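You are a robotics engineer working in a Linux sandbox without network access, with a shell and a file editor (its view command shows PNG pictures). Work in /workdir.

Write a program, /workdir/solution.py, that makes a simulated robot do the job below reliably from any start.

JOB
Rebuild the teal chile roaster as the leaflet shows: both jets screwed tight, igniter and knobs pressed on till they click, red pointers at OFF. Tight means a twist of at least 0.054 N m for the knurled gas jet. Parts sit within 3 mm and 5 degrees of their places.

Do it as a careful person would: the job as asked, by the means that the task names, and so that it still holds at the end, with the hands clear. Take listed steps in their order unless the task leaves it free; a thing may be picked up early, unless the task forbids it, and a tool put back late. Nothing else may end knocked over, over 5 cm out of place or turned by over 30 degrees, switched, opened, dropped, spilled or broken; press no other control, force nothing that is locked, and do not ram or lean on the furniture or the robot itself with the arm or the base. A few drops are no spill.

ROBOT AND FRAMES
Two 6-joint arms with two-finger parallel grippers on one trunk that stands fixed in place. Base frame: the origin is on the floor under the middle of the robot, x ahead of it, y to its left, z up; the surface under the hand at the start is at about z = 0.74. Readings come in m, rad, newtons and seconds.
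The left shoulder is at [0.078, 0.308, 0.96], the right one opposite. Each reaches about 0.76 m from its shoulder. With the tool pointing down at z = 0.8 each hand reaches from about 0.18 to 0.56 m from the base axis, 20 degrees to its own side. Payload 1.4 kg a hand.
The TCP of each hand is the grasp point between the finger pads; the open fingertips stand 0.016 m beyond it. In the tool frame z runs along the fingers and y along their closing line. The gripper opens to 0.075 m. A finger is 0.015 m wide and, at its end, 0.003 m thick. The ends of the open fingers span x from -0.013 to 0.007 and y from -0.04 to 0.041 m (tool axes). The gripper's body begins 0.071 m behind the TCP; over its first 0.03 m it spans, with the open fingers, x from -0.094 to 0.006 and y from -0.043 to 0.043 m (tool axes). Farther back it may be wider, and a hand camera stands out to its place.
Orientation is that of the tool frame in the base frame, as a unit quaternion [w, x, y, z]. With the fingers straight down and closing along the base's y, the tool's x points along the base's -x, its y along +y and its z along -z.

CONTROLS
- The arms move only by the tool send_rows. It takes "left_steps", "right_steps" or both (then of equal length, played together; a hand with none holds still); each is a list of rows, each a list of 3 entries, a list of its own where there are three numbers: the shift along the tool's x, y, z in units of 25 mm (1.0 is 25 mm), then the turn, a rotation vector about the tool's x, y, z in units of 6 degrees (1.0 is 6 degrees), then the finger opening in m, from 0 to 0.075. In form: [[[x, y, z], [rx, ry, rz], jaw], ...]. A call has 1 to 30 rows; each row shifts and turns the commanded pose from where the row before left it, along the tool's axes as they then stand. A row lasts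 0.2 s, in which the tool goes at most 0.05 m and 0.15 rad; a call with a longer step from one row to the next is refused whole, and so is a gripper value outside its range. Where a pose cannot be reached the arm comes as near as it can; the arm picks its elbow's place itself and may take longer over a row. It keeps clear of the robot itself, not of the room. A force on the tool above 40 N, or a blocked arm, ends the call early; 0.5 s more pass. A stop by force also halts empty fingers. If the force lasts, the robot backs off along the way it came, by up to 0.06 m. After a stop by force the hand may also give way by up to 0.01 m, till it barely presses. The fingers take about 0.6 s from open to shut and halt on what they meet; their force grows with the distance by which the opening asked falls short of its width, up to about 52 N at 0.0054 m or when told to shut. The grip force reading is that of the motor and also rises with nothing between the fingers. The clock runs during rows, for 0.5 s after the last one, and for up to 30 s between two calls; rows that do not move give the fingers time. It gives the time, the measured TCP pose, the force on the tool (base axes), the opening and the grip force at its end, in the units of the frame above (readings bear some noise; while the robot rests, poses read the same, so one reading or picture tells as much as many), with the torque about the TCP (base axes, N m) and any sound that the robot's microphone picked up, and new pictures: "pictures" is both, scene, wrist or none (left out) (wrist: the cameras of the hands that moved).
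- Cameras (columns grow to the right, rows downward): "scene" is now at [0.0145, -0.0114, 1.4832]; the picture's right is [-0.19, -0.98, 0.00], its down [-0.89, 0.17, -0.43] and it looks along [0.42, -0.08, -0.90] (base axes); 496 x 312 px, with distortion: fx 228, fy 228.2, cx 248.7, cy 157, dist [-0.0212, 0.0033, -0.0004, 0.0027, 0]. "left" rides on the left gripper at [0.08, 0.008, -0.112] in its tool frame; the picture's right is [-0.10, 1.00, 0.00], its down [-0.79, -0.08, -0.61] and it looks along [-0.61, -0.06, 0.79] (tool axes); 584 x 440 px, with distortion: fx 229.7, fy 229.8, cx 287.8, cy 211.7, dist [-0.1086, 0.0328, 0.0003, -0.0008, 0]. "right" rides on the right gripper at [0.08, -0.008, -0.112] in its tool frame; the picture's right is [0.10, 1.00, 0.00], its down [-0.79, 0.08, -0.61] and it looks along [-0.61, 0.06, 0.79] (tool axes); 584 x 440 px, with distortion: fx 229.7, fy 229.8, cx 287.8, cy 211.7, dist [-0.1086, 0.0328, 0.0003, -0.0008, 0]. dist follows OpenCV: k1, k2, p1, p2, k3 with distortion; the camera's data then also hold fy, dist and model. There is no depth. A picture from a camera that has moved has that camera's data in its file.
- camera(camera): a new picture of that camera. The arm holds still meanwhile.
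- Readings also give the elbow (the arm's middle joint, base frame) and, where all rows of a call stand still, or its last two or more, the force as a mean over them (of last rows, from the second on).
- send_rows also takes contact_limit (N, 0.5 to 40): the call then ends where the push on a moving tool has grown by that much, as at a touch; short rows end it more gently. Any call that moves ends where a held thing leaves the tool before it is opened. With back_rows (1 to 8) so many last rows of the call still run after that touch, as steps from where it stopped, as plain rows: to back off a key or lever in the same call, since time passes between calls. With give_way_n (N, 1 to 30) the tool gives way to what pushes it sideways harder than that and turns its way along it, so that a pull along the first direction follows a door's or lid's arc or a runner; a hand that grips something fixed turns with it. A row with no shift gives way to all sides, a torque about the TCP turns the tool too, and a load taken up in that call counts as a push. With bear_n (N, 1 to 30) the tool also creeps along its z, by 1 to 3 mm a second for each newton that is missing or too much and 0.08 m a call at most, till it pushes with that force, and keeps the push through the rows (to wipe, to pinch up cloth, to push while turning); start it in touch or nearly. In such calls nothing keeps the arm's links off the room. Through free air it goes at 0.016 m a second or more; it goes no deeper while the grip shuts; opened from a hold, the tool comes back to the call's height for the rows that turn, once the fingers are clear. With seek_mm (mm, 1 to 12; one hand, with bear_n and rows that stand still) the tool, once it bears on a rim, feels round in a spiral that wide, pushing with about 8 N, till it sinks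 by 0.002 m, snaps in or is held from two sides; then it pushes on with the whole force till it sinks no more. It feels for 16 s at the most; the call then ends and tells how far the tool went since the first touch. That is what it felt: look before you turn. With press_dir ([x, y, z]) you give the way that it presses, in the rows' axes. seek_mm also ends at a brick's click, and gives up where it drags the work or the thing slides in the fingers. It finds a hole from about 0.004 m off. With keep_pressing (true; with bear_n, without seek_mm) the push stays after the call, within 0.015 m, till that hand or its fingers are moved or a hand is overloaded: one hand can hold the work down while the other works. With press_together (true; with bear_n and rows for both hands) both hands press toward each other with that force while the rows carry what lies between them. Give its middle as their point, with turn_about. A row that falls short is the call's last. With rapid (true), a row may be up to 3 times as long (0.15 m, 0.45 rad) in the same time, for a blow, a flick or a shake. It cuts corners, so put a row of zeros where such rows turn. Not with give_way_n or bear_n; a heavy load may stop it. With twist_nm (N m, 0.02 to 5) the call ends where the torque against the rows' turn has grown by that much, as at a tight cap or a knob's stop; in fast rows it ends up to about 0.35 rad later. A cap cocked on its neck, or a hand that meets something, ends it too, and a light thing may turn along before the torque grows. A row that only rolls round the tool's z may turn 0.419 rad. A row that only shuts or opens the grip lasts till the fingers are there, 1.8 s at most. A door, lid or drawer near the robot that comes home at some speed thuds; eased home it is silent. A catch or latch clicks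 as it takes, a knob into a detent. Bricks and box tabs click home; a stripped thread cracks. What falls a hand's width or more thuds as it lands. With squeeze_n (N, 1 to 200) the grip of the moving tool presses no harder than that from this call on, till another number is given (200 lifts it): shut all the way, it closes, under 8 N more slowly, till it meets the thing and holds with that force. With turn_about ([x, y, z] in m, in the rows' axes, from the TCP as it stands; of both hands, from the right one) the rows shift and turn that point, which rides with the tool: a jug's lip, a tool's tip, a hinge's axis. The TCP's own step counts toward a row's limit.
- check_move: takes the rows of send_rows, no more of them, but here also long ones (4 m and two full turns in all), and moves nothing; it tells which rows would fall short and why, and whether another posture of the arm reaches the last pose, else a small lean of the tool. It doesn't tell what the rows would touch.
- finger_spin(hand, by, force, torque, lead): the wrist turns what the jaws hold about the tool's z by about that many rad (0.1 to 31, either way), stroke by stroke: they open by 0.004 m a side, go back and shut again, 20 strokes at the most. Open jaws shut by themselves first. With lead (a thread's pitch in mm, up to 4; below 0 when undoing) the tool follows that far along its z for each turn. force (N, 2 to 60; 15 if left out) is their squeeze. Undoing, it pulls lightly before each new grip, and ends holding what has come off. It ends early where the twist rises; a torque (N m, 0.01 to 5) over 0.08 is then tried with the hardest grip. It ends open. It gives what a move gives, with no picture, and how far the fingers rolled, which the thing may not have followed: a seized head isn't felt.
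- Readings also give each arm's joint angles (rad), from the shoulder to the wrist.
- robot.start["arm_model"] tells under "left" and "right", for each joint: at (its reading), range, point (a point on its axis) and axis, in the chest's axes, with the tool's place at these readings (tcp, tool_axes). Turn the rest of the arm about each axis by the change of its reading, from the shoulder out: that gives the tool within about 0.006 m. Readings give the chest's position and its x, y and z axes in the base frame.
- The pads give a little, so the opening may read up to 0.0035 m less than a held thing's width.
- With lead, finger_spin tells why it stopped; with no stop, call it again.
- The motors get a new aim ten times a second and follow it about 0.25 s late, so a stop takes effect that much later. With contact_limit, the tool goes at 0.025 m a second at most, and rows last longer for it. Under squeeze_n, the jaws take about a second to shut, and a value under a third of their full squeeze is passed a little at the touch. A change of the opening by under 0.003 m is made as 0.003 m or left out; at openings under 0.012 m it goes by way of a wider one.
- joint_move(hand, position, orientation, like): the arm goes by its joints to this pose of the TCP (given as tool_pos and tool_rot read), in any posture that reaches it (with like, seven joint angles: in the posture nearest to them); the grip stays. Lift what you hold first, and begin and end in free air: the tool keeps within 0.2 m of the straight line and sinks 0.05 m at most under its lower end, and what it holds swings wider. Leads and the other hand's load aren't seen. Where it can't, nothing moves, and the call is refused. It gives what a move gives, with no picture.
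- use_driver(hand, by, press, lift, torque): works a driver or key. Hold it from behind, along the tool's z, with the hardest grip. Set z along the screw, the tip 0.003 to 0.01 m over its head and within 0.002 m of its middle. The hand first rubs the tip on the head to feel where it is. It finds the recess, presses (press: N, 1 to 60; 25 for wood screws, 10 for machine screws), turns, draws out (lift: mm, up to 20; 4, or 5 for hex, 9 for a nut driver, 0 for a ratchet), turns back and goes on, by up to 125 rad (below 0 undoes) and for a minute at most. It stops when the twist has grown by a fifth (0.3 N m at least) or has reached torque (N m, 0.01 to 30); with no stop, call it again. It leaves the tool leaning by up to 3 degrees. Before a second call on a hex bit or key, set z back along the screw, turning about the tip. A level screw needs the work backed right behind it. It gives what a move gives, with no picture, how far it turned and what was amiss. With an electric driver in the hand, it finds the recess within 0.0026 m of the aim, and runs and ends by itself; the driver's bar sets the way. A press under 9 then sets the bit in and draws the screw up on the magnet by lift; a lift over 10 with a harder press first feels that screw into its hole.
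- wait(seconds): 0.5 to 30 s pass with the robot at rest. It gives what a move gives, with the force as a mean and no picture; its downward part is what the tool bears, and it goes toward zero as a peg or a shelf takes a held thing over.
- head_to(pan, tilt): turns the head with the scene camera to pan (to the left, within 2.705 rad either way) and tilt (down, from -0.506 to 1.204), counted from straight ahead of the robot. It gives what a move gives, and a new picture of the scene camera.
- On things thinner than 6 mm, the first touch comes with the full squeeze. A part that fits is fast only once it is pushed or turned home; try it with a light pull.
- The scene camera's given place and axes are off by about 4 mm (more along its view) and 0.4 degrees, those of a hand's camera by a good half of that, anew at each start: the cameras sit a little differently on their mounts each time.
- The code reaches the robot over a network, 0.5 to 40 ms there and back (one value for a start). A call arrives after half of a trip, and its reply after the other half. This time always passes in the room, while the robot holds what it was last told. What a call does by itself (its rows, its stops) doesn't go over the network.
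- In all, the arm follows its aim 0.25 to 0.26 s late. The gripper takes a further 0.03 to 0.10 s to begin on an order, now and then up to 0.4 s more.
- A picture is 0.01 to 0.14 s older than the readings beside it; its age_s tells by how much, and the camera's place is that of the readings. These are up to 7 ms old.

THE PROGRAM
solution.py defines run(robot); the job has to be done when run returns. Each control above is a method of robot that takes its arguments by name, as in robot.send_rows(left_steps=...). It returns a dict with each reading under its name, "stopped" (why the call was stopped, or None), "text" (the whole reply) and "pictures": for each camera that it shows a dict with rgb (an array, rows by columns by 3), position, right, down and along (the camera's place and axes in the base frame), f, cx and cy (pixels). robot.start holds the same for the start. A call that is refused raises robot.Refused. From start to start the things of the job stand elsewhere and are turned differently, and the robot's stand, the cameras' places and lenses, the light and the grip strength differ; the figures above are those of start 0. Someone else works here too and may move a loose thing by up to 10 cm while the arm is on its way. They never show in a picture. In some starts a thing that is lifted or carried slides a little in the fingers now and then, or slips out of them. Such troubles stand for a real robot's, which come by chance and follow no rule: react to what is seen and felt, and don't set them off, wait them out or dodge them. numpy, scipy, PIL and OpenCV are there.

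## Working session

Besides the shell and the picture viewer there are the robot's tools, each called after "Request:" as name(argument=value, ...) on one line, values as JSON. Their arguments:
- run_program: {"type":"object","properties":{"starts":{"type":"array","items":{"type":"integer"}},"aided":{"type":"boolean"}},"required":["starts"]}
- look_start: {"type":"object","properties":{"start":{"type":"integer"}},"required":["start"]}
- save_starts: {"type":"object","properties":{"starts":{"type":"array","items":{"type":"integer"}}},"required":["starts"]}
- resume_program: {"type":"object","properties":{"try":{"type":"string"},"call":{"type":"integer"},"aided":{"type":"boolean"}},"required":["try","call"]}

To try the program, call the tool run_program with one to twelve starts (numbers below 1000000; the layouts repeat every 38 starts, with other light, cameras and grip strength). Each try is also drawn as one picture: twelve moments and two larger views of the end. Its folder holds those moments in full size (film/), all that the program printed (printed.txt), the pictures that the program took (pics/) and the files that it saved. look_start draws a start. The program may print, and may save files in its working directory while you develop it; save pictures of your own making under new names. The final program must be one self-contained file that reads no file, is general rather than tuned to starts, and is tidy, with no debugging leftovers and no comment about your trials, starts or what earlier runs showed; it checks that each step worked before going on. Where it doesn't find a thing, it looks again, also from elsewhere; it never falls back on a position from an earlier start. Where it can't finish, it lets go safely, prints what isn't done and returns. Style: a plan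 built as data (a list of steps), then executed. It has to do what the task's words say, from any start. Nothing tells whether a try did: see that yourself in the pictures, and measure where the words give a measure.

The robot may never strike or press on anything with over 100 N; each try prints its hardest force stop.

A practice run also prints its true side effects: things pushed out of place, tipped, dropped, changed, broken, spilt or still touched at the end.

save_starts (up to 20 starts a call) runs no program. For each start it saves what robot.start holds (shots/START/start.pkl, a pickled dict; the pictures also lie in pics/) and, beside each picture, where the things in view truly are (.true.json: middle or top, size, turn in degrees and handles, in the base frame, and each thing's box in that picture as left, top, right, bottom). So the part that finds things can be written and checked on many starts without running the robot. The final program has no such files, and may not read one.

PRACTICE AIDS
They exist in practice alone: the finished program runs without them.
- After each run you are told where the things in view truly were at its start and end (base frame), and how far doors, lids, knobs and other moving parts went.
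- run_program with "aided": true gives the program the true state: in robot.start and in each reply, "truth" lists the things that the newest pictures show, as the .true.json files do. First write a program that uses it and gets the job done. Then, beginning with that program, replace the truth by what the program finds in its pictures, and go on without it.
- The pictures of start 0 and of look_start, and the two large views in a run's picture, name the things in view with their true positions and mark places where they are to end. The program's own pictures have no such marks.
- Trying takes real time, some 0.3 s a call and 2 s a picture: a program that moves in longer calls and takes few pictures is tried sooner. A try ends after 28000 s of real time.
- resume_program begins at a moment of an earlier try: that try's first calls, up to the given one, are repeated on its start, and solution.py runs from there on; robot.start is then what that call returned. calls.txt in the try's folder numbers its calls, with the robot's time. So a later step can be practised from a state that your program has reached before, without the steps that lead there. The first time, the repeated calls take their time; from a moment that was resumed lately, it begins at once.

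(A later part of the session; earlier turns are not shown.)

```bash
cd /workdir; ls -la src tools src_old | head -120; wc -l src/*.py
```

```text
src:
total 80
drwxr-xr-x  2 agent agent 4096 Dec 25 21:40 .
drwxr-xr-x 10 agent agent 4096 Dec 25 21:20 ..
-rw-r--r--  1 agent agent   30 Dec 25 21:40 05_dev.py
-rw-r--r--  1 agent agent 1949 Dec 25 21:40 10_geometry.py
-rw-r--r--  1 agent agent 2084 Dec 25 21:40 20_arm.py
-rw-r--r--  1 agent agent 7241 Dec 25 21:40 30_solids.py
-rw-r--r--  1 agent agent 8327 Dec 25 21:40 40_vision.py
-rw-r--r--  1 agent agent 4460 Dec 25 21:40 50_roaster.py
-rw-r--r--  1 agent agent 2359 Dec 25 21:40 51_hand.py
-rw-r--r--  1 agent agent 3174 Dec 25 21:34 52_parts.py
-rw-r--r--  1 agent agent 4003 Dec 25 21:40 60_calibration.py
-rw-r--r--  1 agent agent 7995 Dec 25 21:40 70_arm.py
-rw-r--r--  1 agent agent 8248 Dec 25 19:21 80_bench.py

src_old:
total 72
drwxr-xr-x  2 agent agent 4096 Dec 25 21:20 .
drwxr-xr-x 10 agent agent 4096 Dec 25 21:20 ..
-rw-r--r--  1 agent agent   25 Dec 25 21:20 05_dev.py
-rw-r--r--  1 agent agent 1751 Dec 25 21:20 10_geometry.py
-rw-r--r--  1 agent agent 2283 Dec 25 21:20 20_arm.py
-rw-r--r--  1 agent agent 4338 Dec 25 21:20 30_solids.py
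-rw-r--r--  1 agent agent 6703 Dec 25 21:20 40_vision.py
-rw-r--r--  1 agent agent 4395 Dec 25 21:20 50_roaster.py
-rw-r--r--  1 agent agent 1965 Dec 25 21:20 55_hand.py
-rw-r--r--  1 agent agent 3408 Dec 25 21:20 60_calibration.py
-rw-r--r--  1 agent agent 6272 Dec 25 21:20 70_arm.py
-rw-r--r--  1 agent agent 8248 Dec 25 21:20 80_bench.py

tools:
total 232588
drwxr-xr-x  3 agent agent      4096 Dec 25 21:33 .
drwxr-xr-x 10 agent agent      4096 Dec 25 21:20 ..
drwxr-xr-x  2 agent agent      4096 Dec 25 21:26 __pycache__
-rw-r--r--  1 agent agent     16410 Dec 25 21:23 b32_1.pkl
-rw-r--r--  1 agent agent     16407 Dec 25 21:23 b32_11.pkl
-rw-r--r--  1 agent agent     15559 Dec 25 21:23 b32_12.pkl
-rw-r--r--  1 agent agent     17258 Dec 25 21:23 b32_17.pkl
-rw-r--r--  1 agent agent      9596 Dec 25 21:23 b32_4.pkl
-rw-r--r--  1 agent agent     14714 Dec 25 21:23 b32_6.pkl
-rw-r--r--  1 agent agent     17258 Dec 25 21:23 b32_7.pkl
-rw-r--r--  1 agent agent      9596 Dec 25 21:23 b32_9.pkl
-rw-r--r--  1 agent agent       251 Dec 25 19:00 build.py
-rw-r--r--  1 agent agent      2083 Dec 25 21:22 bundle.py
-rw-r--r--  1 agent agent      2930 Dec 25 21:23 bundle2.py
-rw-r--r--  1 agent agent     42961 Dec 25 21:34 core.py
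-rw-r--r--  1 agent agent 129862299 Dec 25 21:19 d32.pkl
-rw-r--r--  1 agent agent      5412 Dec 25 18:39 dev.py
-rw-r--r--  1 agent agent      3852 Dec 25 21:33 dims.py
-rw-r--r--  1 agent agent     10852 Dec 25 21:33 dv.py
-rw-r--r--  1 agent agent      7022 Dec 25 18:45 eng.py
-rw-r--r--  1 agent agent       758 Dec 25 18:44 err1.py
-rw-r--r--  1 agent agent      1442 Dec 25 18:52 err2.py
-rw-r--r--  1 agent agent      2308 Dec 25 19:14 fing.py
-rw-r--r--  1 agent agent      8179 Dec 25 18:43 geo1.pkl
-rw-r--r--  1 agent agent       880 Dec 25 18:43 geo1.py
-rw-r--r--  1 agent agent      7605 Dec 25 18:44 geo2.pkl
-rw-r--r--  1 agent agent      2563 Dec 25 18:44 geo2.py
-rw-r--r--  1 agent agent      1065 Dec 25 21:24 hier.py
-rw-r--r--  1 agent agent       777 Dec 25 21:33 mkset.py
-rw-r--r--  1 agent agent       801 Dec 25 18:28 mont.py
-rwxr-xr-x  1 agent agent       143 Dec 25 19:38 pr.sh
-rw-r--r--  1 agent agent 107969954 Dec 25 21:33 set32.pkl
-rw-r--r--  1 agent agent     26931 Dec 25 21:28 sw33_1.pkl
-rw-r--r--  1 agent agent      3305 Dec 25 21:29 sw33_6.pkl
-rw-r--r--  1 agent agent      1461 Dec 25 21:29 sweep.py
-rw-r--r--  1 agent agent      2172 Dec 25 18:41 vis.py
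    4 src/05_dev.py
   79 src/10_geometry.py
   45 src/20_arm.py
  173 src/30_solids.py
  179 src/40_vision.py
   80 src/50_roaster.py
   53 src/51_hand.py
   52 src/52_parts.py
   87 src/60_calibration.py
  159 src/70_arm.py
  169 src/80_bench.py
 1080 total
```

```bash
cd /workdir; cat src/00*.py src/05*.py src/10*.py src/20*.py src/30*.py
```

```text
def note(*a, **k):
    pass


import itertools
from dataclasses import dataclass
from functools import cache, cached_property

import cv2
import numpy as np
from scipy.spatial import ConvexHull
from scipy.spatial.transform import Rotation


class Trouble(Exception):
    """A step did not work out."""


# ---------------------------------------------------------------- geometry
# Lengths are in mm, poses are 4 x 4 matrices, and a twist is a shift and a
# rotation vector in base axes, taken about the pose's own origin.

def frame(p=(0, 0, 0), w=(0, 0, 0)):
    T = np.eye(4)
    T[:3, :3] = cv2.Rodrigues(np.array(w, float))[0]
    T[:3, 3] = p
    return T


def at(x, y, z, yaw=0.0):
    return frame((x, y, z), (0, 0, np.radians(yaw)))


def inv(T):
    return np.linalg.inv(T)


def carry(T, points):
    """Points as one pose, or each of many, carries them."""
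    if T.ndim > 2:
        return points @ T[..., :3, :3].swapaxes(-1, -2) + T[..., None, :3, 3]
    return np.asarray(points, float) @ T[:3, :3].T + T[:3, 3]


def twist(A, B):
    """The twist that takes pose B to pose A."""
    turn = Rotation.from_matrix(A[:3, :3] @ B[:3, :3].T).as_rotvec()
    return np.r_[A[:3, 3] - B[:3, 3], turn]


def nudge(T, d):
    out = frame(w=d[3:]) @ T
    out[..., :3, 3] = T[..., :3, 3] + d[:3]
    return out


def raised(T, height):
    return at(0, 0, height) @ T


def yaw_of(T):
    return np.degrees(np.arctan2(T[1, 0] - T[0, 1], T[0, 0] + T[1, 1]))


def tilt_of(T):
    return np.degrees(np.arccos(np.clip(abs(T[..., 2, 2]), 0, 1)))


def wrap(angle, period=360.0):
    return (angle + period / 2) % period - period / 2


def norm(v):
    return np.linalg.norm(v, axis=-1)


def hand_pose(p, yaw=0.0, lean=0.0, side=0.0):
    """Fingers down at p, turned by yaw, their tips leaning ahead and to the left."""
    down = np.diag([-1.0, 1, -1, 1])
    return (at(*p, yaw) @ frame(w=(np.radians(side), 0, 0))
            @ frame(w=(0, -np.radians(lean), 0)) @ down)


# -------------------------------------------------------------- kinematics

SHOULDER = {"left": np.array([60.0, 300, 960]), "right": np.array([60.0, -300, 960])}
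LINKS = (0.0, 20.0, 264.0, 252.2, 73.9, 0.0)    # along x, before each joint
AXES = np.eye(3)[[2, 1, 1, 1, 2, 0]]
FLANGE = frame((166.4, 0, -44), (0, np.pi / 2, 0))
LOW = np.array([-2.0, -3.0, 0.25, -1.29, -1.5, -2.05])
HIGH = np.array([2.0, 0.45, 2.7, 1.77, 1.5, 2.05])
STIFFNESS = np.array([80e3, 80e3, 80e3, 10e3, 10e3, 10e3])    # N mm / rad


def forward(side, q):
    """Tool pose and Jacobian at the joint angles q."""
    T = frame(SHOULDER[side])
    points, axes = [], []
    for link, axis, angle in zip(LINKS, AXES, q):
        T = T @ frame((link, 0, 0), axis * angle)
        points.append(T[:3, 3])
        axes.append(T[:3, :3] @ axis)
    T = T @ FLANGE
    return T, np.vstack([np.cross(axes, T[:3, 3] - points).T, np.transpose(axes)])


def inverse(side, T, least_bend=0.0):
    """Joint angles for one pose or many.

    A pose that would stretch the elbow beyond least_bend is drawn in toward
    the shoulder at the same height."""
    x, z = T[..., :3, 0], T[..., :3, 2]
    w = T[..., :3, 3] - FLANGE[0, 3] * z + FLANGE[2, 3] * x - SHOULDER[side]
    swing = np.arctan2(w[..., 1], w[..., 0])
    out = np.stack([np.cos(swing), np.sin(swing), 0 * swing], -1)
    down = np.arctan2(-z[..., 2], (z * out).sum(-1))
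    aside = np.arcsin(np.clip(np.cross(out, z)[..., 2], -1, 1))
    k = np.sin(down)[..., None] * out + np.cos(down)[..., None] * [0, 0, 1]
    roll = np.arctan2((x * np.cross(k, z)).sum(-1), -(x * k).sum(-1))
    a, b = LINKS[2:4]
    r = norm(w[..., :2]) - LINKS[1] - LINKS[4] * np.cos(down)
    h = w[..., 2] + LINKS[4] * np.sin(down)
    r = np.minimum(r, np.sqrt(np.maximum(a * a + b * b + 2 * a * b * np.cos(least_bend) - h * h, 1)))
    bend = np.arccos(np.clip((r * r + h * h - a * a - b * b) / (2 * a * b), -1, 1))
    lift = -np.arctan2(h, r) - np.arctan2(b * np.sin(bend), a + b * np.cos(bend))
    return np.stack([swing, lift, bend, down - lift - bend, aside, roll], -1)


# ------------------------------------------------------------------ solids
# A shape is a list of tubes and convex hulls, and a body is a shape and its pose.
# Each solid gives its edges as rows of (point, tangent), points on its surface
# and in its core, its footprint, and the distance at which rays enter it.

def segment(a, b, step):
    a, b = np.array(a, float), np.array(b, float)
    count = max(1, round(norm(b - a) / step))
    share = (np.arange(count)[:, None] + 0.5) / count
    return np.hstack([a + share * (b - a), np.tile((b - a) / norm(b - a), (count, 1))])


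def circle(centre, radius, step):
    count = max(8, round(2 * np.pi * radius / step))
    a = (np.arange(count) + 0.5) * 2 * np.pi / count
    c, s, zero = np.cos(a), np.sin(a), 0 * a
    return np.hstack([centre + radius * np.c_[c, s, zero], np.c_[-s, c, zero]])


def outline(corners, step):
    return np.vstack([segment(a, b, step) for a, b in zip(corners, np.roll(corners, -1, 0))])


def carry_edges(T, edges):
    return np.hstack([carry(T, edges[:, :3]), edges[:, 3:6] @ T[:3, :3].T, edges[:, 6:]])


def shadow(points):
    return points[ConvexHull(points[:, :2]).vertices]


class Tube:
    def __init__(self, colour, outer, z0, z1, inner=0.0, pose=np.eye(4)):
        self.colour, self.outer, self.inner = colour, outer, inner
        self.z0, self.z1, self.pose, self.back = z0, z1, pose, inv(pose)

    def rims(self, step):
        return [circle((0, 0, z), r, step) for r in (self.outer, self.inner) if r
                for z in (self.z0, self.z1)]

    def points(self, step):
        return carry(self.pose, np.vstack(self.rims(step))[:, :3])

    def core(self):
        radius = (self.outer + self.inner) / 2
        heights = np.interp([0.25, 0.5, 0.75], (0, 1), (self.z0, self.z1))
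        return carry(self.pose, np.vstack([circle((0, 0, z), radius, 10) for z in heights])[:, :3])

    def footprint(self, pose):
        """The outline from above, and that of the hole if there is one."""
        rims = [carry(pose @ self.pose, rim[:, :3]) for rim in self.rims(3)]
        return [shadow(np.vstack(rims[:2]))] + rims[3:]

    def edges(self, eye, step):
        eye = carry(self.back, eye)
        edges = self.rims(step)
        if norm(eye[:2]) > self.outer:
            half = np.arccos(self.outer / norm(eye[:2]))
            for a in np.arctan2(eye[1], eye[0]) + np.array([half, -half]):
                x, y = self.outer * np.cos(a), self.outer * np.sin(a)
                edges.append(segment((x, y, self.z0), (x, y, self.z1), step))
        return carry_edges(self.pose, np.vstack(edges))

    def entry(self, eye, rays):
        o, d = carry(self.back, eye), rays @ self.back[:3, :3].T + 1e-9
        a, b = (d[:, :2] ** 2).sum(1), d[:, :2] @ o[:2]

        def within(radius):
            half = np.sqrt(np.maximum(b * b - a * (o[:2] @ o[:2] - radius ** 2), 0))
            return (-b - half) / a, (-b + half) / a

        t0, t1 = (self.z0 - o[2]) / d[:, 2], (self.z1 - o[2]) / d[:, 2]
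        enter, leave = within(self.outer)
        enter = np.maximum(enter, np.minimum(t0, t1))
        leave = np.minimum(leave, np.maximum(t0, t1))
        bore_in, bore_out = within(self.inner)
        enter = np.where((enter > bore_in) & (enter < bore_out), bore_out, enter)
        return np.where((enter < leave) & (enter > 0), enter, np.inf)


class Hull:
    def __init__(self, colour, corners):
        self.colour = colour
        hull = ConvexHull(corners)
        self.planes = np.unique(hull.equations.round(6), axis=0)
        self.creases = [hull.points[np.delete(face, k)]
                        for i, face in enumerate(hull.simplices)
                        for k, j in enumerate(hull.neighbors[i])
                        if i < j and hull.equations[i, :3] @ hull.equations[j, :3] < 0.999]
        self.corners = hull.points[hull.vertices]

    def points(self, step):
        lines = [segment(a, b, step)[:, :3] for a, b in itertools.combinations(self.corners, 2)
                 if (self.planes @ np.r_[(a + b) / 2, 1]).max() > -0.01]
        points = np.vstack([self.corners, *lines])
        _, kept = np.unique((points / step).round(), axis=0, return_index=True)
        return np.vstack([self.corners, points[kept]])

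    def core(self):
        middle = self.corners.mean(0)
        return np.vstack([middle + share * (self.corners - middle) for share in (0.2, 0.6)])

    def footprint(self, pose):
        return [shadow(carry(pose, self.corners))]

    def edges(self, eye, step):
        return np.vstack([segment(a, b, step) for a, b in self.creases])

    def entry(self, eye, rays):
        rate = rays @ self.planes[:, :3].T + 1e-12
        t = -(self.planes[:, :3] @ eye + self.planes[:, 3]) / rate
        enter = np.where(rate < 0, t, -np.inf).max(1)
        leave = np.where(rate > 0, t, np.inf).min(1)
        return np.where((enter < leave) & (enter > 0), enter, np.inf)


def box(colour, xs, ys, zs, pose=np.eye(4)):
    return Hull(colour, carry(pose, list(itertools.product(xs, ys, zs))))


def points_on(shape, step):
    return np.vstack([solid.points(step) for solid in shape])


def cast(bodies, eye, rays):
    """Distance and colour of what each ray meets first among these bodies."""
    depth, colour = np.full(len(rays), np.inf), np.full(len(rays), -1)
    for shape, pose in bodies:
        origin, local = carry(inv(pose), eye), rays @ pose[:3, :3]
        for solid in shape:
            t = solid.entry(origin, local)
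            colour[t < depth] = solid.colour
            depth = np.minimum(depth, t)
    return depth, colour


def paint(image, outlines, value, corner, step=1.0):
    """Fill a footprint in an image whose rows run along x and columns along y."""
    cells = [((points[:, :2] - corner) / step * 16)[:, ::-1].round().astype(np.int32)
             for points in outlines]
    return cv2.fillPoly(image, cells, value, shift=4)


TABLE = 740.0


class Relief:
    """The height of everything known, on a grid of one mm."""

    CORNER, SIZE = np.array([0, -800]), np.array([1000, 1600])

    def __init__(self, bodies):
        self.maps = {0: np.full(self.SIZE, TABLE, np.float32)}
        layers = [(carry(pose, solid.points(30))[:, 2].max(), solid.footprint(pose))
                  for shape, pose in bodies for solid in shape]
        for top, outlines in sorted(layers, key=lambda layer: layer[0]):
            paint(self.maps[0], outlines, max(TABLE, top), self.CORNER)

    def height(self, points, margin=0):
        """The greatest height within a margin around each point."""
        if margin not in self.maps:
            kernel = cv2.getStructuringElement(cv2.MORPH_ELLIPSE if margin < 10 else cv2.MORPH_RECT,
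                                               (2 * margin + 1,) * 2)
            self.maps[margin] = cv2.dilate(self.maps[0], kernel)
        cells = np.clip(points[..., :2] - self.CORNER + 0.5, 0, self.SIZE - 1).astype(int)
        return self.maps[margin][cells[..., 0], cells[..., 1]]

    def clearance(self, poses, points, margin):
        """By how much the points stay above everything, at one pose or at each of many."""
        points = carry(poses, points)
        return (points[..., 2] - self.height(points, margin)).min(-1)

cat: 'src/00*.py': No such file or directory
```

```bash
cd /workdir; cat src/40*.py src/50*.py src/51*.py src/52*.py
```

```text
# ------------------------------------------------------------------ vision

# Colours of solids. Where two meet, the edge is told by the first of them.
RED, BRASS, WHITE, BLACK, METAL, TEAL, WOOD, FINGER = range(8)
TABLE_GREEN = np.array([106, 128, 110], np.float32)


def ramp(x, low, high):
    return np.clip((x - low) / (high - low), 0, 1)


def camera_pose(picture):
    T = frame(1000 * np.array(picture["position"]))
    axes = np.transpose([picture["right"], picture["down"], picture["along"]])
    T[:3, :3] = Rotation.from_matrix(axes).as_matrix()
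    return T


class Shot:
    """A picture, its camera's pose, and the known bodies that may hide things in it."""

    def __init__(self, picture, pose, bodies=()):
        self.rgb, self.pose, self.bodies = picture["rgb"], pose, list(bodies)
        self.focal = np.array([picture["f"], picture.get("fy", picture["f"])])
        self.centre = np.array([picture["cx"], picture["cy"]])
        self.dist = np.array(picture.get("dist", np.zeros(5)), float)
        self.bands, self.likeness = colour_maps(self.rgb)

    @property
    def eye(self):
        return self.pose[:3, 3]

    def project(self, points):
        Y = (np.asarray(points, float) - self.eye) @ self.pose[:3, :3]
        depth = np.maximum(Y[..., 2], 0.3 * norm(Y))
        x, y = Y[..., 0] / depth, Y[..., 1] / depth
        r2 = x * x + y * y
        k1, k2, p1, p2, k3 = self.dist
        gain = 1 + r2 * (k1 + r2 * (k2 + r2 * k3))
        u = x * gain + 2 * p1 * x * y + p2 * (r2 + 2 * x * x)
        v = y * gain + 2 * p2 * x * y + p1 * (r2 + 2 * y * y)
        return np.stack([u, v], -1) * self.focal + self.centre

    def rays(self, pixels):
        flat = ((np.asarray(pixels, float) - self.centre) / self.focal).reshape(-1, 1, 2)
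        flat = cv2.undistortPoints(flat, np.eye(3), self.dist)[:, 0]
        rays = np.c_[flat, np.ones(len(flat))] @ self.pose[:3, :3].T
        return rays / norm(rays)[:, None]

    def inside(self, pixels, border=3):
        size = np.array(self.rgb.shape[1::-1])
        return ((pixels >= border) & (pixels < size - border)).all(-1)

    def sample(self, image, pixels):
        """Values of an image at a two-dimensional array of pixel positions."""
        return cv2.remap(image, pixels.astype(np.float32), None, cv2.INTER_LINEAR,
                         borderMode=cv2.BORDER_REPLICATE)

    def sees(self, points, shape=(), pose=np.eye(4), slack=1.0):
        """Which points lie in the picture, hidden neither by this body nor by another."""
        bodies = [body for body in self.bodies if body[0] is not shape] + [(shape, pose)]
        rays = points - self.eye
        depth, _ = cast(bodies, self.eye, rays / norm(rays)[:, None])
        return self.inside(self.project(points)) & (depth > norm(rays) - slack)

    @cached_property
    def unhidden(self):
        """An image that is 1 where the hand is out of the way."""
        pixels = np.mgrid[2:self.rgb.shape[1]:4, 2:self.rgb.shape[0]:4].T
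        _, colour = cast(self.bodies[:1], self.eye, self.rays(pixels))
        free = cv2.erode(np.float32(colour != FINGER).reshape(pixels.shape[:2]), np.ones((3, 3)))
        return cv2.resize(free, self.rgb.shape[1::-1])

    def likeness_at(self, colour, points):
        """How like a colour a two-dimensional array of points looks, and which are in view."""
        pixels = self.project(points)
        seen = self.sample(self.unhidden, pixels) * self.inside(pixels)
        return self.sample(self.likeness[colour], pixels) * seen, seen


def colour_maps(rgb):
    """For each colour, a band in which it stands out and each pixel's likeness to it."""
    rgb = cv2.GaussianBlur(rgb.astype(np.float32), (0, 0), 0.7)
    r, g, b = cv2.split(rgb)
    table = rgb[(g > 1.1 * r) & (g < 1.5 * r) & (g > 1.02 * b)]
    r, g, b = cv2.split(rgb * TABLE_GREEN / np.median([*table[::20], *[TABLE_GREEN] * 50], 0))
    level = (r + g + b) / 3 + 12
    red, yellow = (r - g) / level, (r + 0.5 * g - 1.5 * b) / (1.5 * level)
    teal, light, pale = (g + b - 2 * r) / (2 * level), np.log(level / 127), np.log((b + 12) / 122)
    tint = np.hypot(2 * red, yellow)
    bands = {RED: red / 2, BRASS: yellow, WHITE: pale, BLACK: -light, METAL: -tint,
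             TEAL: teal, WOOD: red}
    grey = ramp(red, -0.125, -0.07) * ramp(tint, 0.42, 0.28)
    likeness = {RED: ramp(red, 0.3, 0.6), BRASS: ramp(yellow, 0.52, 0.68),
                WHITE: grey * ramp(light, -0.5, -0.1), BLACK: grey * ramp(light, -0.3, -0.6),
                METAL: grey * ramp(light, -0.9, -0.5), TEAL: ramp(teal, 0.35, 0.55),
                WOOD: ramp(red, 0.03, 0.12)}
    return np.dstack([bands[colour] for colour in range(FINGER)]), likeness


def edge_normals(shot, edges):
    """Pixel positions of edge points, and unit vectors toward the edges' left."""
    pixels = shot.project(edges[:, :3])
    along = shot.project(edges[:, :3] + 0.1 * edges[:, 3:6]) - pixels
    along /= norm(along)[:, None] + 1e-12
    return pixels, np.c_[along[:, 1], -along[:, 0]]


def edge_profiles(shot, image, pixels, normals, reach):
    """The image across each edge point, in half pixels, smoothed along the edge."""
    steps = np.arange(-reach - 2, reach + 2.01, 0.5)
    across = pixels[:, None] + steps[:, None] * normals[:, None]
    along = 0.8 * np.c_[-normals[:, 1], normals[:, 0]][:, None]
    return sum(shot.sample(image, across + k * along) for k in (-1, 0, 1)) / 3


def best_peaks(response, reach):
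    """Offset in pixels and weight of the best peak near the middle of each row."""
    steps = 0.5 * (np.arange(response.shape[1]) - (response.shape[1] - 1) / 2)
    middle = response[:, 1:-1]
    peaks = (middle >= response[:, :-2]) & (middle > response[:, 2:])
    merit = np.where(peaks, middle * np.exp(-(steps[1:-1] / reach) ** 2), 0)
    rows, best = np.arange(len(response)), merit.argmax(1) + 1
    before, peak, after = (response[rows, best + k] for k in (-1, 0, 1))
    found = merit.max(1) > 0
    offset = steps[best] + 0.25 * (before - after) / np.minimum(before - 2 * peak + after, -1e-9)
    return np.where(found, offset, 0), np.where(found, ramp(peak, 0, 0.15) ** 2, 0)


@dataclass
class Fit:
    pose: np.ndarray
    score: float           # the share of the model's edges that were found in place
    count: int             # how many of its edge points were in view
    information: np.ndarray


def fit_edges(shot, model, pose, spread, reaches):
    """Move a model until its edges lie on the picture's.

    spread is the covariance of the first guess, and reaches are the distances
    in pixels over which edges are looked for, round by round."""
    guess, prior = pose, inv(spread)
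    for reach in reaches:
        points, pixels, normals, offset, weight = model.measure(shot, pose, reach)
        shifts = np.stack([((shot.project(points + 0.1 * e) - pixels) * normals).sum(1) / 0.1
                           for e in np.eye(3)], 1)
        J = np.hstack([shifts, np.cross(points - pose[:3, 3], shifts)])
        step, pull = np.zeros(6), prior @ twist(pose, guess)
        for k in range(6):
            scale = max(0.6, 0.6 * reach * 0.7 ** k)
            robust = weight / (1 + ((offset - J @ step) / scale) ** 2) ** 2
            information = J.T @ (J * robust[:, None])
            step = np.linalg.solve(information + prior, J.T @ (robust * offset) - pull)
        pose = nudge(pose, step)
    score = weight[abs(offset - J @ step) < 1].sum() / max(1, len(weight))
    return Fit(pose, score, len(weight), information)


def spread(shift, height, tilt, turn):
    """Covariance of a pose from its deviations in mm and degrees."""
    return np.diag(np.r_[shift, shift, height, np.radians([tilt, tilt, turn])] ** 2)


def grid(centre, reach, step):
    """Points at height zero, in rows along x and columns along y."""
    xs, ys = (np.arange(-r, r + 1e-6, step) for r in np.broadcast_to(reach, 2))
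    return np.dstack(np.meshgrid(centre[0] + xs, centre[1] + ys, 0.0, indexing="ij"))


def best_apart(places, scores, apart, count):
    """Indices of the best scores whose places lie apart from each other."""
    scores, chosen = scores.copy(), []
    while len(chosen) < count and scores.max() > -np.inf:
        chosen.append(scores.argmax())
        scores[norm(places - places[chosen[-1]]) < apart] = -np.inf
    return chosen


# ------------------------------------------------------------- the roaster
# Its frame: origin in the middle of the burner on the top face, x toward the
# back, y to the left of someone who stands at the knobs.

STUDS = [(0.0, 22.3), (0.0, -22.3)]
SOCKET = (-75.1, 0.0)
STEMS = [(-139.8, 56.0), (-139.8, -56.0)]
SLOT_ANGLES = (45, 135, 225, 315)


class Roaster:
    name, level = "roaster", 800.0
    body = [box(TEAL, (-175, 110), (-125, 125), (-54, -1)),
            box(METAL, (-99, 104), (-118, 118), (-2, -0.7))]
    fittings = ([Tube(METAL, 45, 0, 6.6, 40.2), Tube(METAL, 9.4, 0, 8.7, pose=at(*SOCKET, 0))]
                + [Tube(BRASS, 3, 0, 9, pose=at(*p, 0)) for p in STUDS]
                + [Tube(BRASS, 3, 0, 17, pose=at(*p, 0)) for p in STEMS]
                + [box(METAL, (86, 117), (-7.5, 7.5), (0, 16.3), at(0, 0, 0, a))
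                   for a in SLOT_ANGLES])
    shape = body + fittings

    def __init__(self):
        """Rows of point, tangent, band, order (1 a step, 2 a line) and sign."""
        def oblong(x0, x1, half, z, step):
            return outline(np.array([(x0, -half, z), (x1, -half, z),
                                     (x1, half, z), (x0, half, z)]), step)

        plain, dark, paint = (BLACK, 1, 0), (BLACK, 1, 1), (BLACK, 2, -1)
        marks = [(oblong(-99.2, 104.3, 118.1, -0.7, 6), (TEAL, 1, -1)),
                 (circle((0, 0, 6.6), 45.1, 6), plain), (circle((0, 0, 6.6), 40.2, 5), plain),
                 (circle((*SOCKET, 8.7), 2.8, 2), dark), (circle((*SOCKET, 8.7), 9.4, 4), plain)]
        marks += [(carry_edges(at(0, 0, 0, a), oblong(89.6, 113.7, 3.75, 16.3, 3)), dark)
                  for a in SLOT_ANGLES]
        strokes = [(-2.1, 37.6, 7.1, 37.6), (-2.1, 31, 7.1, 31), (-2.1, 26, 7.1, 26),
                   (2.5, 35.8, 2.5, 32.8), (-0.6, -25.5, 5.2, -25.5), (-0.6, -26.5, -0.6, -30.5),
                   (27.9, 0.6, 34.3, 0.6), (34.3, -0.4, 34.3, -3.9),
                   (27.9, -6.4, 34.3, -6.4), (34.3, -7.4, 34.3, -10.9)]
        lettering = np.vstack([segment((a, b, 0), (c, d, 0), 2.5) for a, b, c, d in strokes]
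                              + [circle((2.3, -35, 0), 2.9, 3), circle((31.1, 7.1, 0), 3.2, 3)])
        for stem in STEMS:
            marks += [(circle((*stem, 0.3), 6.9, 3), (BRASS, 1, 1)),
                      (carry_edges(at(*stem, 0), lettering), paint)]
        self.edges = np.vstack([np.c_[rows, np.tile(kind, (len(rows), 1))] for rows, kind in marks])

    def measure(self, shot, pose, reach):
        edges = carry_edges(pose, self.edges)
        edges = edges[shot.sees(edges[:, :3], self.shape, pose, slack=3)]
        if len(edges) < 10:
            raise Trouble("the roaster is out of view")
        pixels, normals = edge_normals(shot, edges)
        band, order, sign = edges[:, 6].astype(int), edges[:, 7:8], edges[:, 8:9]
        profile = edge_profiles(shot, shot.bands, pixels, normals, reach)
        profile = profile[np.arange(len(edges)), :, band]
        response = np.where(order == 1, profile[:, 5:-1] - profile[:, 1:-5],
                            profile[:, 3:-3] - (profile[:, 6:] + profile[:, :-6]) / 2)
        response = np.where(sign == 0, abs(response), response * sign)
        return edges[:, :3], pixels, normals, *best_peaks(response, reach)

    def candidates(self, shot, guess, reach, step, turns, count):
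        """The poses around a guess at which the teal in the picture fits best."""
        offsets, poses, scores = grid((0, 0), reach, step).reshape(-1, 3), [], []
        for turn in turns:
            pose = guess @ at(0, 0, 0, turn)
            points = carry(pose, grid((-32, 0), (216, 180), 12).reshape(-1, 3))
            points = points[shot.sees(points, self.shape, pose, slack=40)]
            if len(points) == 0:
                raise Trouble("the roaster is out of view")
            rays = (points - shot.eye) / norm(points - shot.eye)[:, None]
            depth, colour = cast([(self.body, pose)], shot.eye, rays)
            points[colour >= 0] = (shot.eye + rays * depth[:, None])[colour >= 0]
            teal, _ = shot.likeness_at(TEAL, points + offsets[:, None])
            scores.append(teal @ np.where(colour == TEAL, 1.0, -0.7) / max(1, (colour == TEAL).sum()))
            poses += [frame(offset) @ pose for offset in offsets]
        scores, poses = np.concatenate(scores), np.array(poses)
        return poses[best_apart(poses[:, :3, 3], scores, 2 * step, count)]


ROASTER = Roaster()


# ------------------------------------------------------------- the gripper

FINGER_FACES = ([(6.5, 16), (-3, 15.5), (-12, 7), (-18, 0), (-34, -20), (6.5, -20)],    # x, z
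                [(6.5, -20), (-34, -20), (-60, -40), (-100, -57), (-100, -66), (7, -66)])
HAND_BODY = [box(FINGER, (-100, 7), (-45, 45), (-101, -66)),
             box(FINGER, (-76, -12), (-32, 32), (-200, -101))]
CAMERA_BODY = box(FINGER, (62, 100), (-26, 26), (-138, -100))


def finger_part(face, opening):
    corners = np.array([(x, opening / 2 + y, z) for x, z in face
                        for y in (0, np.interp(-z, (-16, 20, 66), (2.5, 11, 24)))])
    return [Hull(FINGER, corners * (1, sign, 1)) for sign in (1, -1)]


@cache
def hand_shape(opening):
    """The gripper in the tool frame, without its camera."""
    return [solid for face in FINGER_FACES for solid in finger_part(face, opening)] + HAND_BODY


@cache
def hand_points(opening):
    """Points on the two fingertips, and on the rest of the hand."""
    shape = hand_shape(opening)
    return points_on(shape[:2], 5), points_on(shape[2:] + [CAMERA_BODY], 18)


def pinch(point, yaw, lean=0.0, side=0.0):
    """The hand pose whose fingertips just reach down to a point."""
    point = np.add(point, (0, 0, 4.5 * abs(np.sin(np.radians(lean)))))
    return hand_pose(point, yaw, lean, side) @ at(-1.5, 0, -16)


class Fingers:
    """The outline of both fingers as their own camera sees it."""

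    RIM = np.array([(-34, 0, -25), (-25.1, 0, -12), (-17.8, 0, 0), (-11.6, 0, 7), (-7.2, 0, 12),
                    (-2.9, 0, 15), (4.2, 0.9, 16), (6.2, 2.2, 16), (5, 3.7, 14), (5, 4.8, 8),
                    (5, 6.2, 0), (5, 8.6, -12), (5, 12.2, -20), (5, 16.3, -30), (5, 20.6, -40)])

    def __init__(self, opening):
        rims = [(self.RIM + (0, opening / 2, 0)) * (1, sign, 1) for sign in (1, -1)]
        self.edges = np.vstack([segment(a, b, 2.5) for rim in rims for a, b in zip(rim, rim[1:])])

    def measure(self, shot, pose, reach):
        edges = carry_edges(pose, self.edges)
        pixels, normals = edge_normals(shot, edges)
        profile = edge_profiles(shot, np.exp(-shot.bands[..., BLACK] / 2), pixels, normals, reach)
        response = 2 * abs(profile[:, 5:-1] - profile[:, 1:-5]) / profile.mean(1, keepdims=True)
        return edges[:, :3], pixels, normals, *best_peaks(response, reach)


# --------------------------------------------------------------- the parts
# A part's frame has its origin under its middle, as it sits on the roaster.

class Kind:
    def __init__(self, name, shape):
        self.name, self.shape = name, shape

    def measure(self, shot, pose, reach):
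        eye = carry(inv(pose), shot.eye)
        step = 2.5 * norm(eye) / shot.focal[0]
        edges = carry_edges(pose, np.vstack([solid.edges(eye, step) for solid in self.shape]))
        edges = edges[shot.sees(edges[:, :3], [(self.shape, pose)], slack=0.2)]
        if len(edges) < 6:
            raise Trouble(f"the {self.name} is out of view")
        pixels, normals = edge_normals(shot, edges)
        left, right = (cast([(self.shape, pose)], shot.eye, shot.rays(pixels + k * normals))[1] % 99
                       for k in (1, -1))
        profile = edge_profiles(shot, shot.bands, pixels, normals, reach)
        rise = profile[:, 5:-1] - profile[:, 1:-5]
        response = np.sign(right - left)[:, None] * rise[np.arange(len(edges)), :, np.minimum(left, right) % FINGER]
        response += 0.3 * abs(rise[..., BLACK])
        keep = left != right
        return edges[keep, :3], pixels[keep], normals[keep], *best_peaks(response[keep], reach)


def plate(colour, corners, thickness):
    """A flat piece that stands in the x-z plane."""
    return Hull(colour, [(x, y, z) for x, z in corners for y in (-thickness / 2, thickness / 2)])


ALONG_X = frame(w=(0, np.pi / 2, 0))
JET = Kind("gas jet", [Tube(BRASS, 7.3, 0, 10), Tube(BRASS, 2.5, 10, 15)])
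IGNITER = Kind("igniter", [Tube(BRASS, 2.7, 0, 9), Tube(WHITE, 6, 9, 29.8), Tube(WHITE, 3.5, 29.8, 32)])
BURNER = Kind("burner body", [Tube(METAL, 49.4, 0, 18), Tube(METAL, 56, 18, 24), Tube(METAL, 35, 24, 28, 31),
                              Tube(METAL, 14.5, 24, 37), Tube(METAL, 9.5, 37, 43)]
              + [Tube(BLACK, 3.1, 24, 24.3, pose=at(0, y, 0)) for y in (22, -22)])
LARGE_RING = Kind("large flame ring", [Tube(BRASS, 56, 0, 13.3, 37.2)])
LARGE_COVER = Kind("large flame cover", [Tube(BLACK, 60, 8.5, 12, 30), Tube(BLACK, 35, 0, 8.5, 32)])
SMALL_RING = Kind("small flame ring", [Tube(BRASS, 18.5, 0, 13.5, 10.5)])
SMALL_COVER = Kind("small flame cover", [Tube(BLACK, 22, 6.7, 11.6), Tube(BLACK, 9.5, 0, 6.7)])
SUPPORT = Kind("pan support", [plate(BLACK, [(-11.5, 0), (11.5, 0), (11.5, 69.5), (-11.5, 69.5)], 7.3),
                               plate(BLACK, [(11.5, 48), (20.5, 58), (20.5, 69.5), (11.5, 69.5)], 7.3),
                               plate(BLACK, [(20.5, 58), (50, 64), (50, 69.5), (20.5, 69.5)], 7.3),
                               plate(BLACK, [(-11.5, 69.5), (-4, 69.5), (-4, 77), (-11.5, 77)], 7.3)])
KNOB = Kind("gas knob", [Tube(WHITE, 19.8, 0, 13.5), box(WHITE, (-17.7, 17.7), (-5.5, 5.5), (13.5, 27.5)),
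                         box(RED, (2.5, 15.5), (-1.5, 1.5), (27.5, 27.8))])
SCREEN = Kind("roasting screen", [Tube(METAL, 100, 0, 7, 93),
                                  Tube(WOOD, 9.3, 112, 171, pose=at(0, 0, 26) @ ALONG_X)])
BOARD = Kind("board", [box(WOOD, (-150, 150), (-137.5, 137.5), (0, 6))])
STAND = Kind("stand", [box(WOOD, (-42.5, 42.5), (-135, 135), (0, 22))])
```

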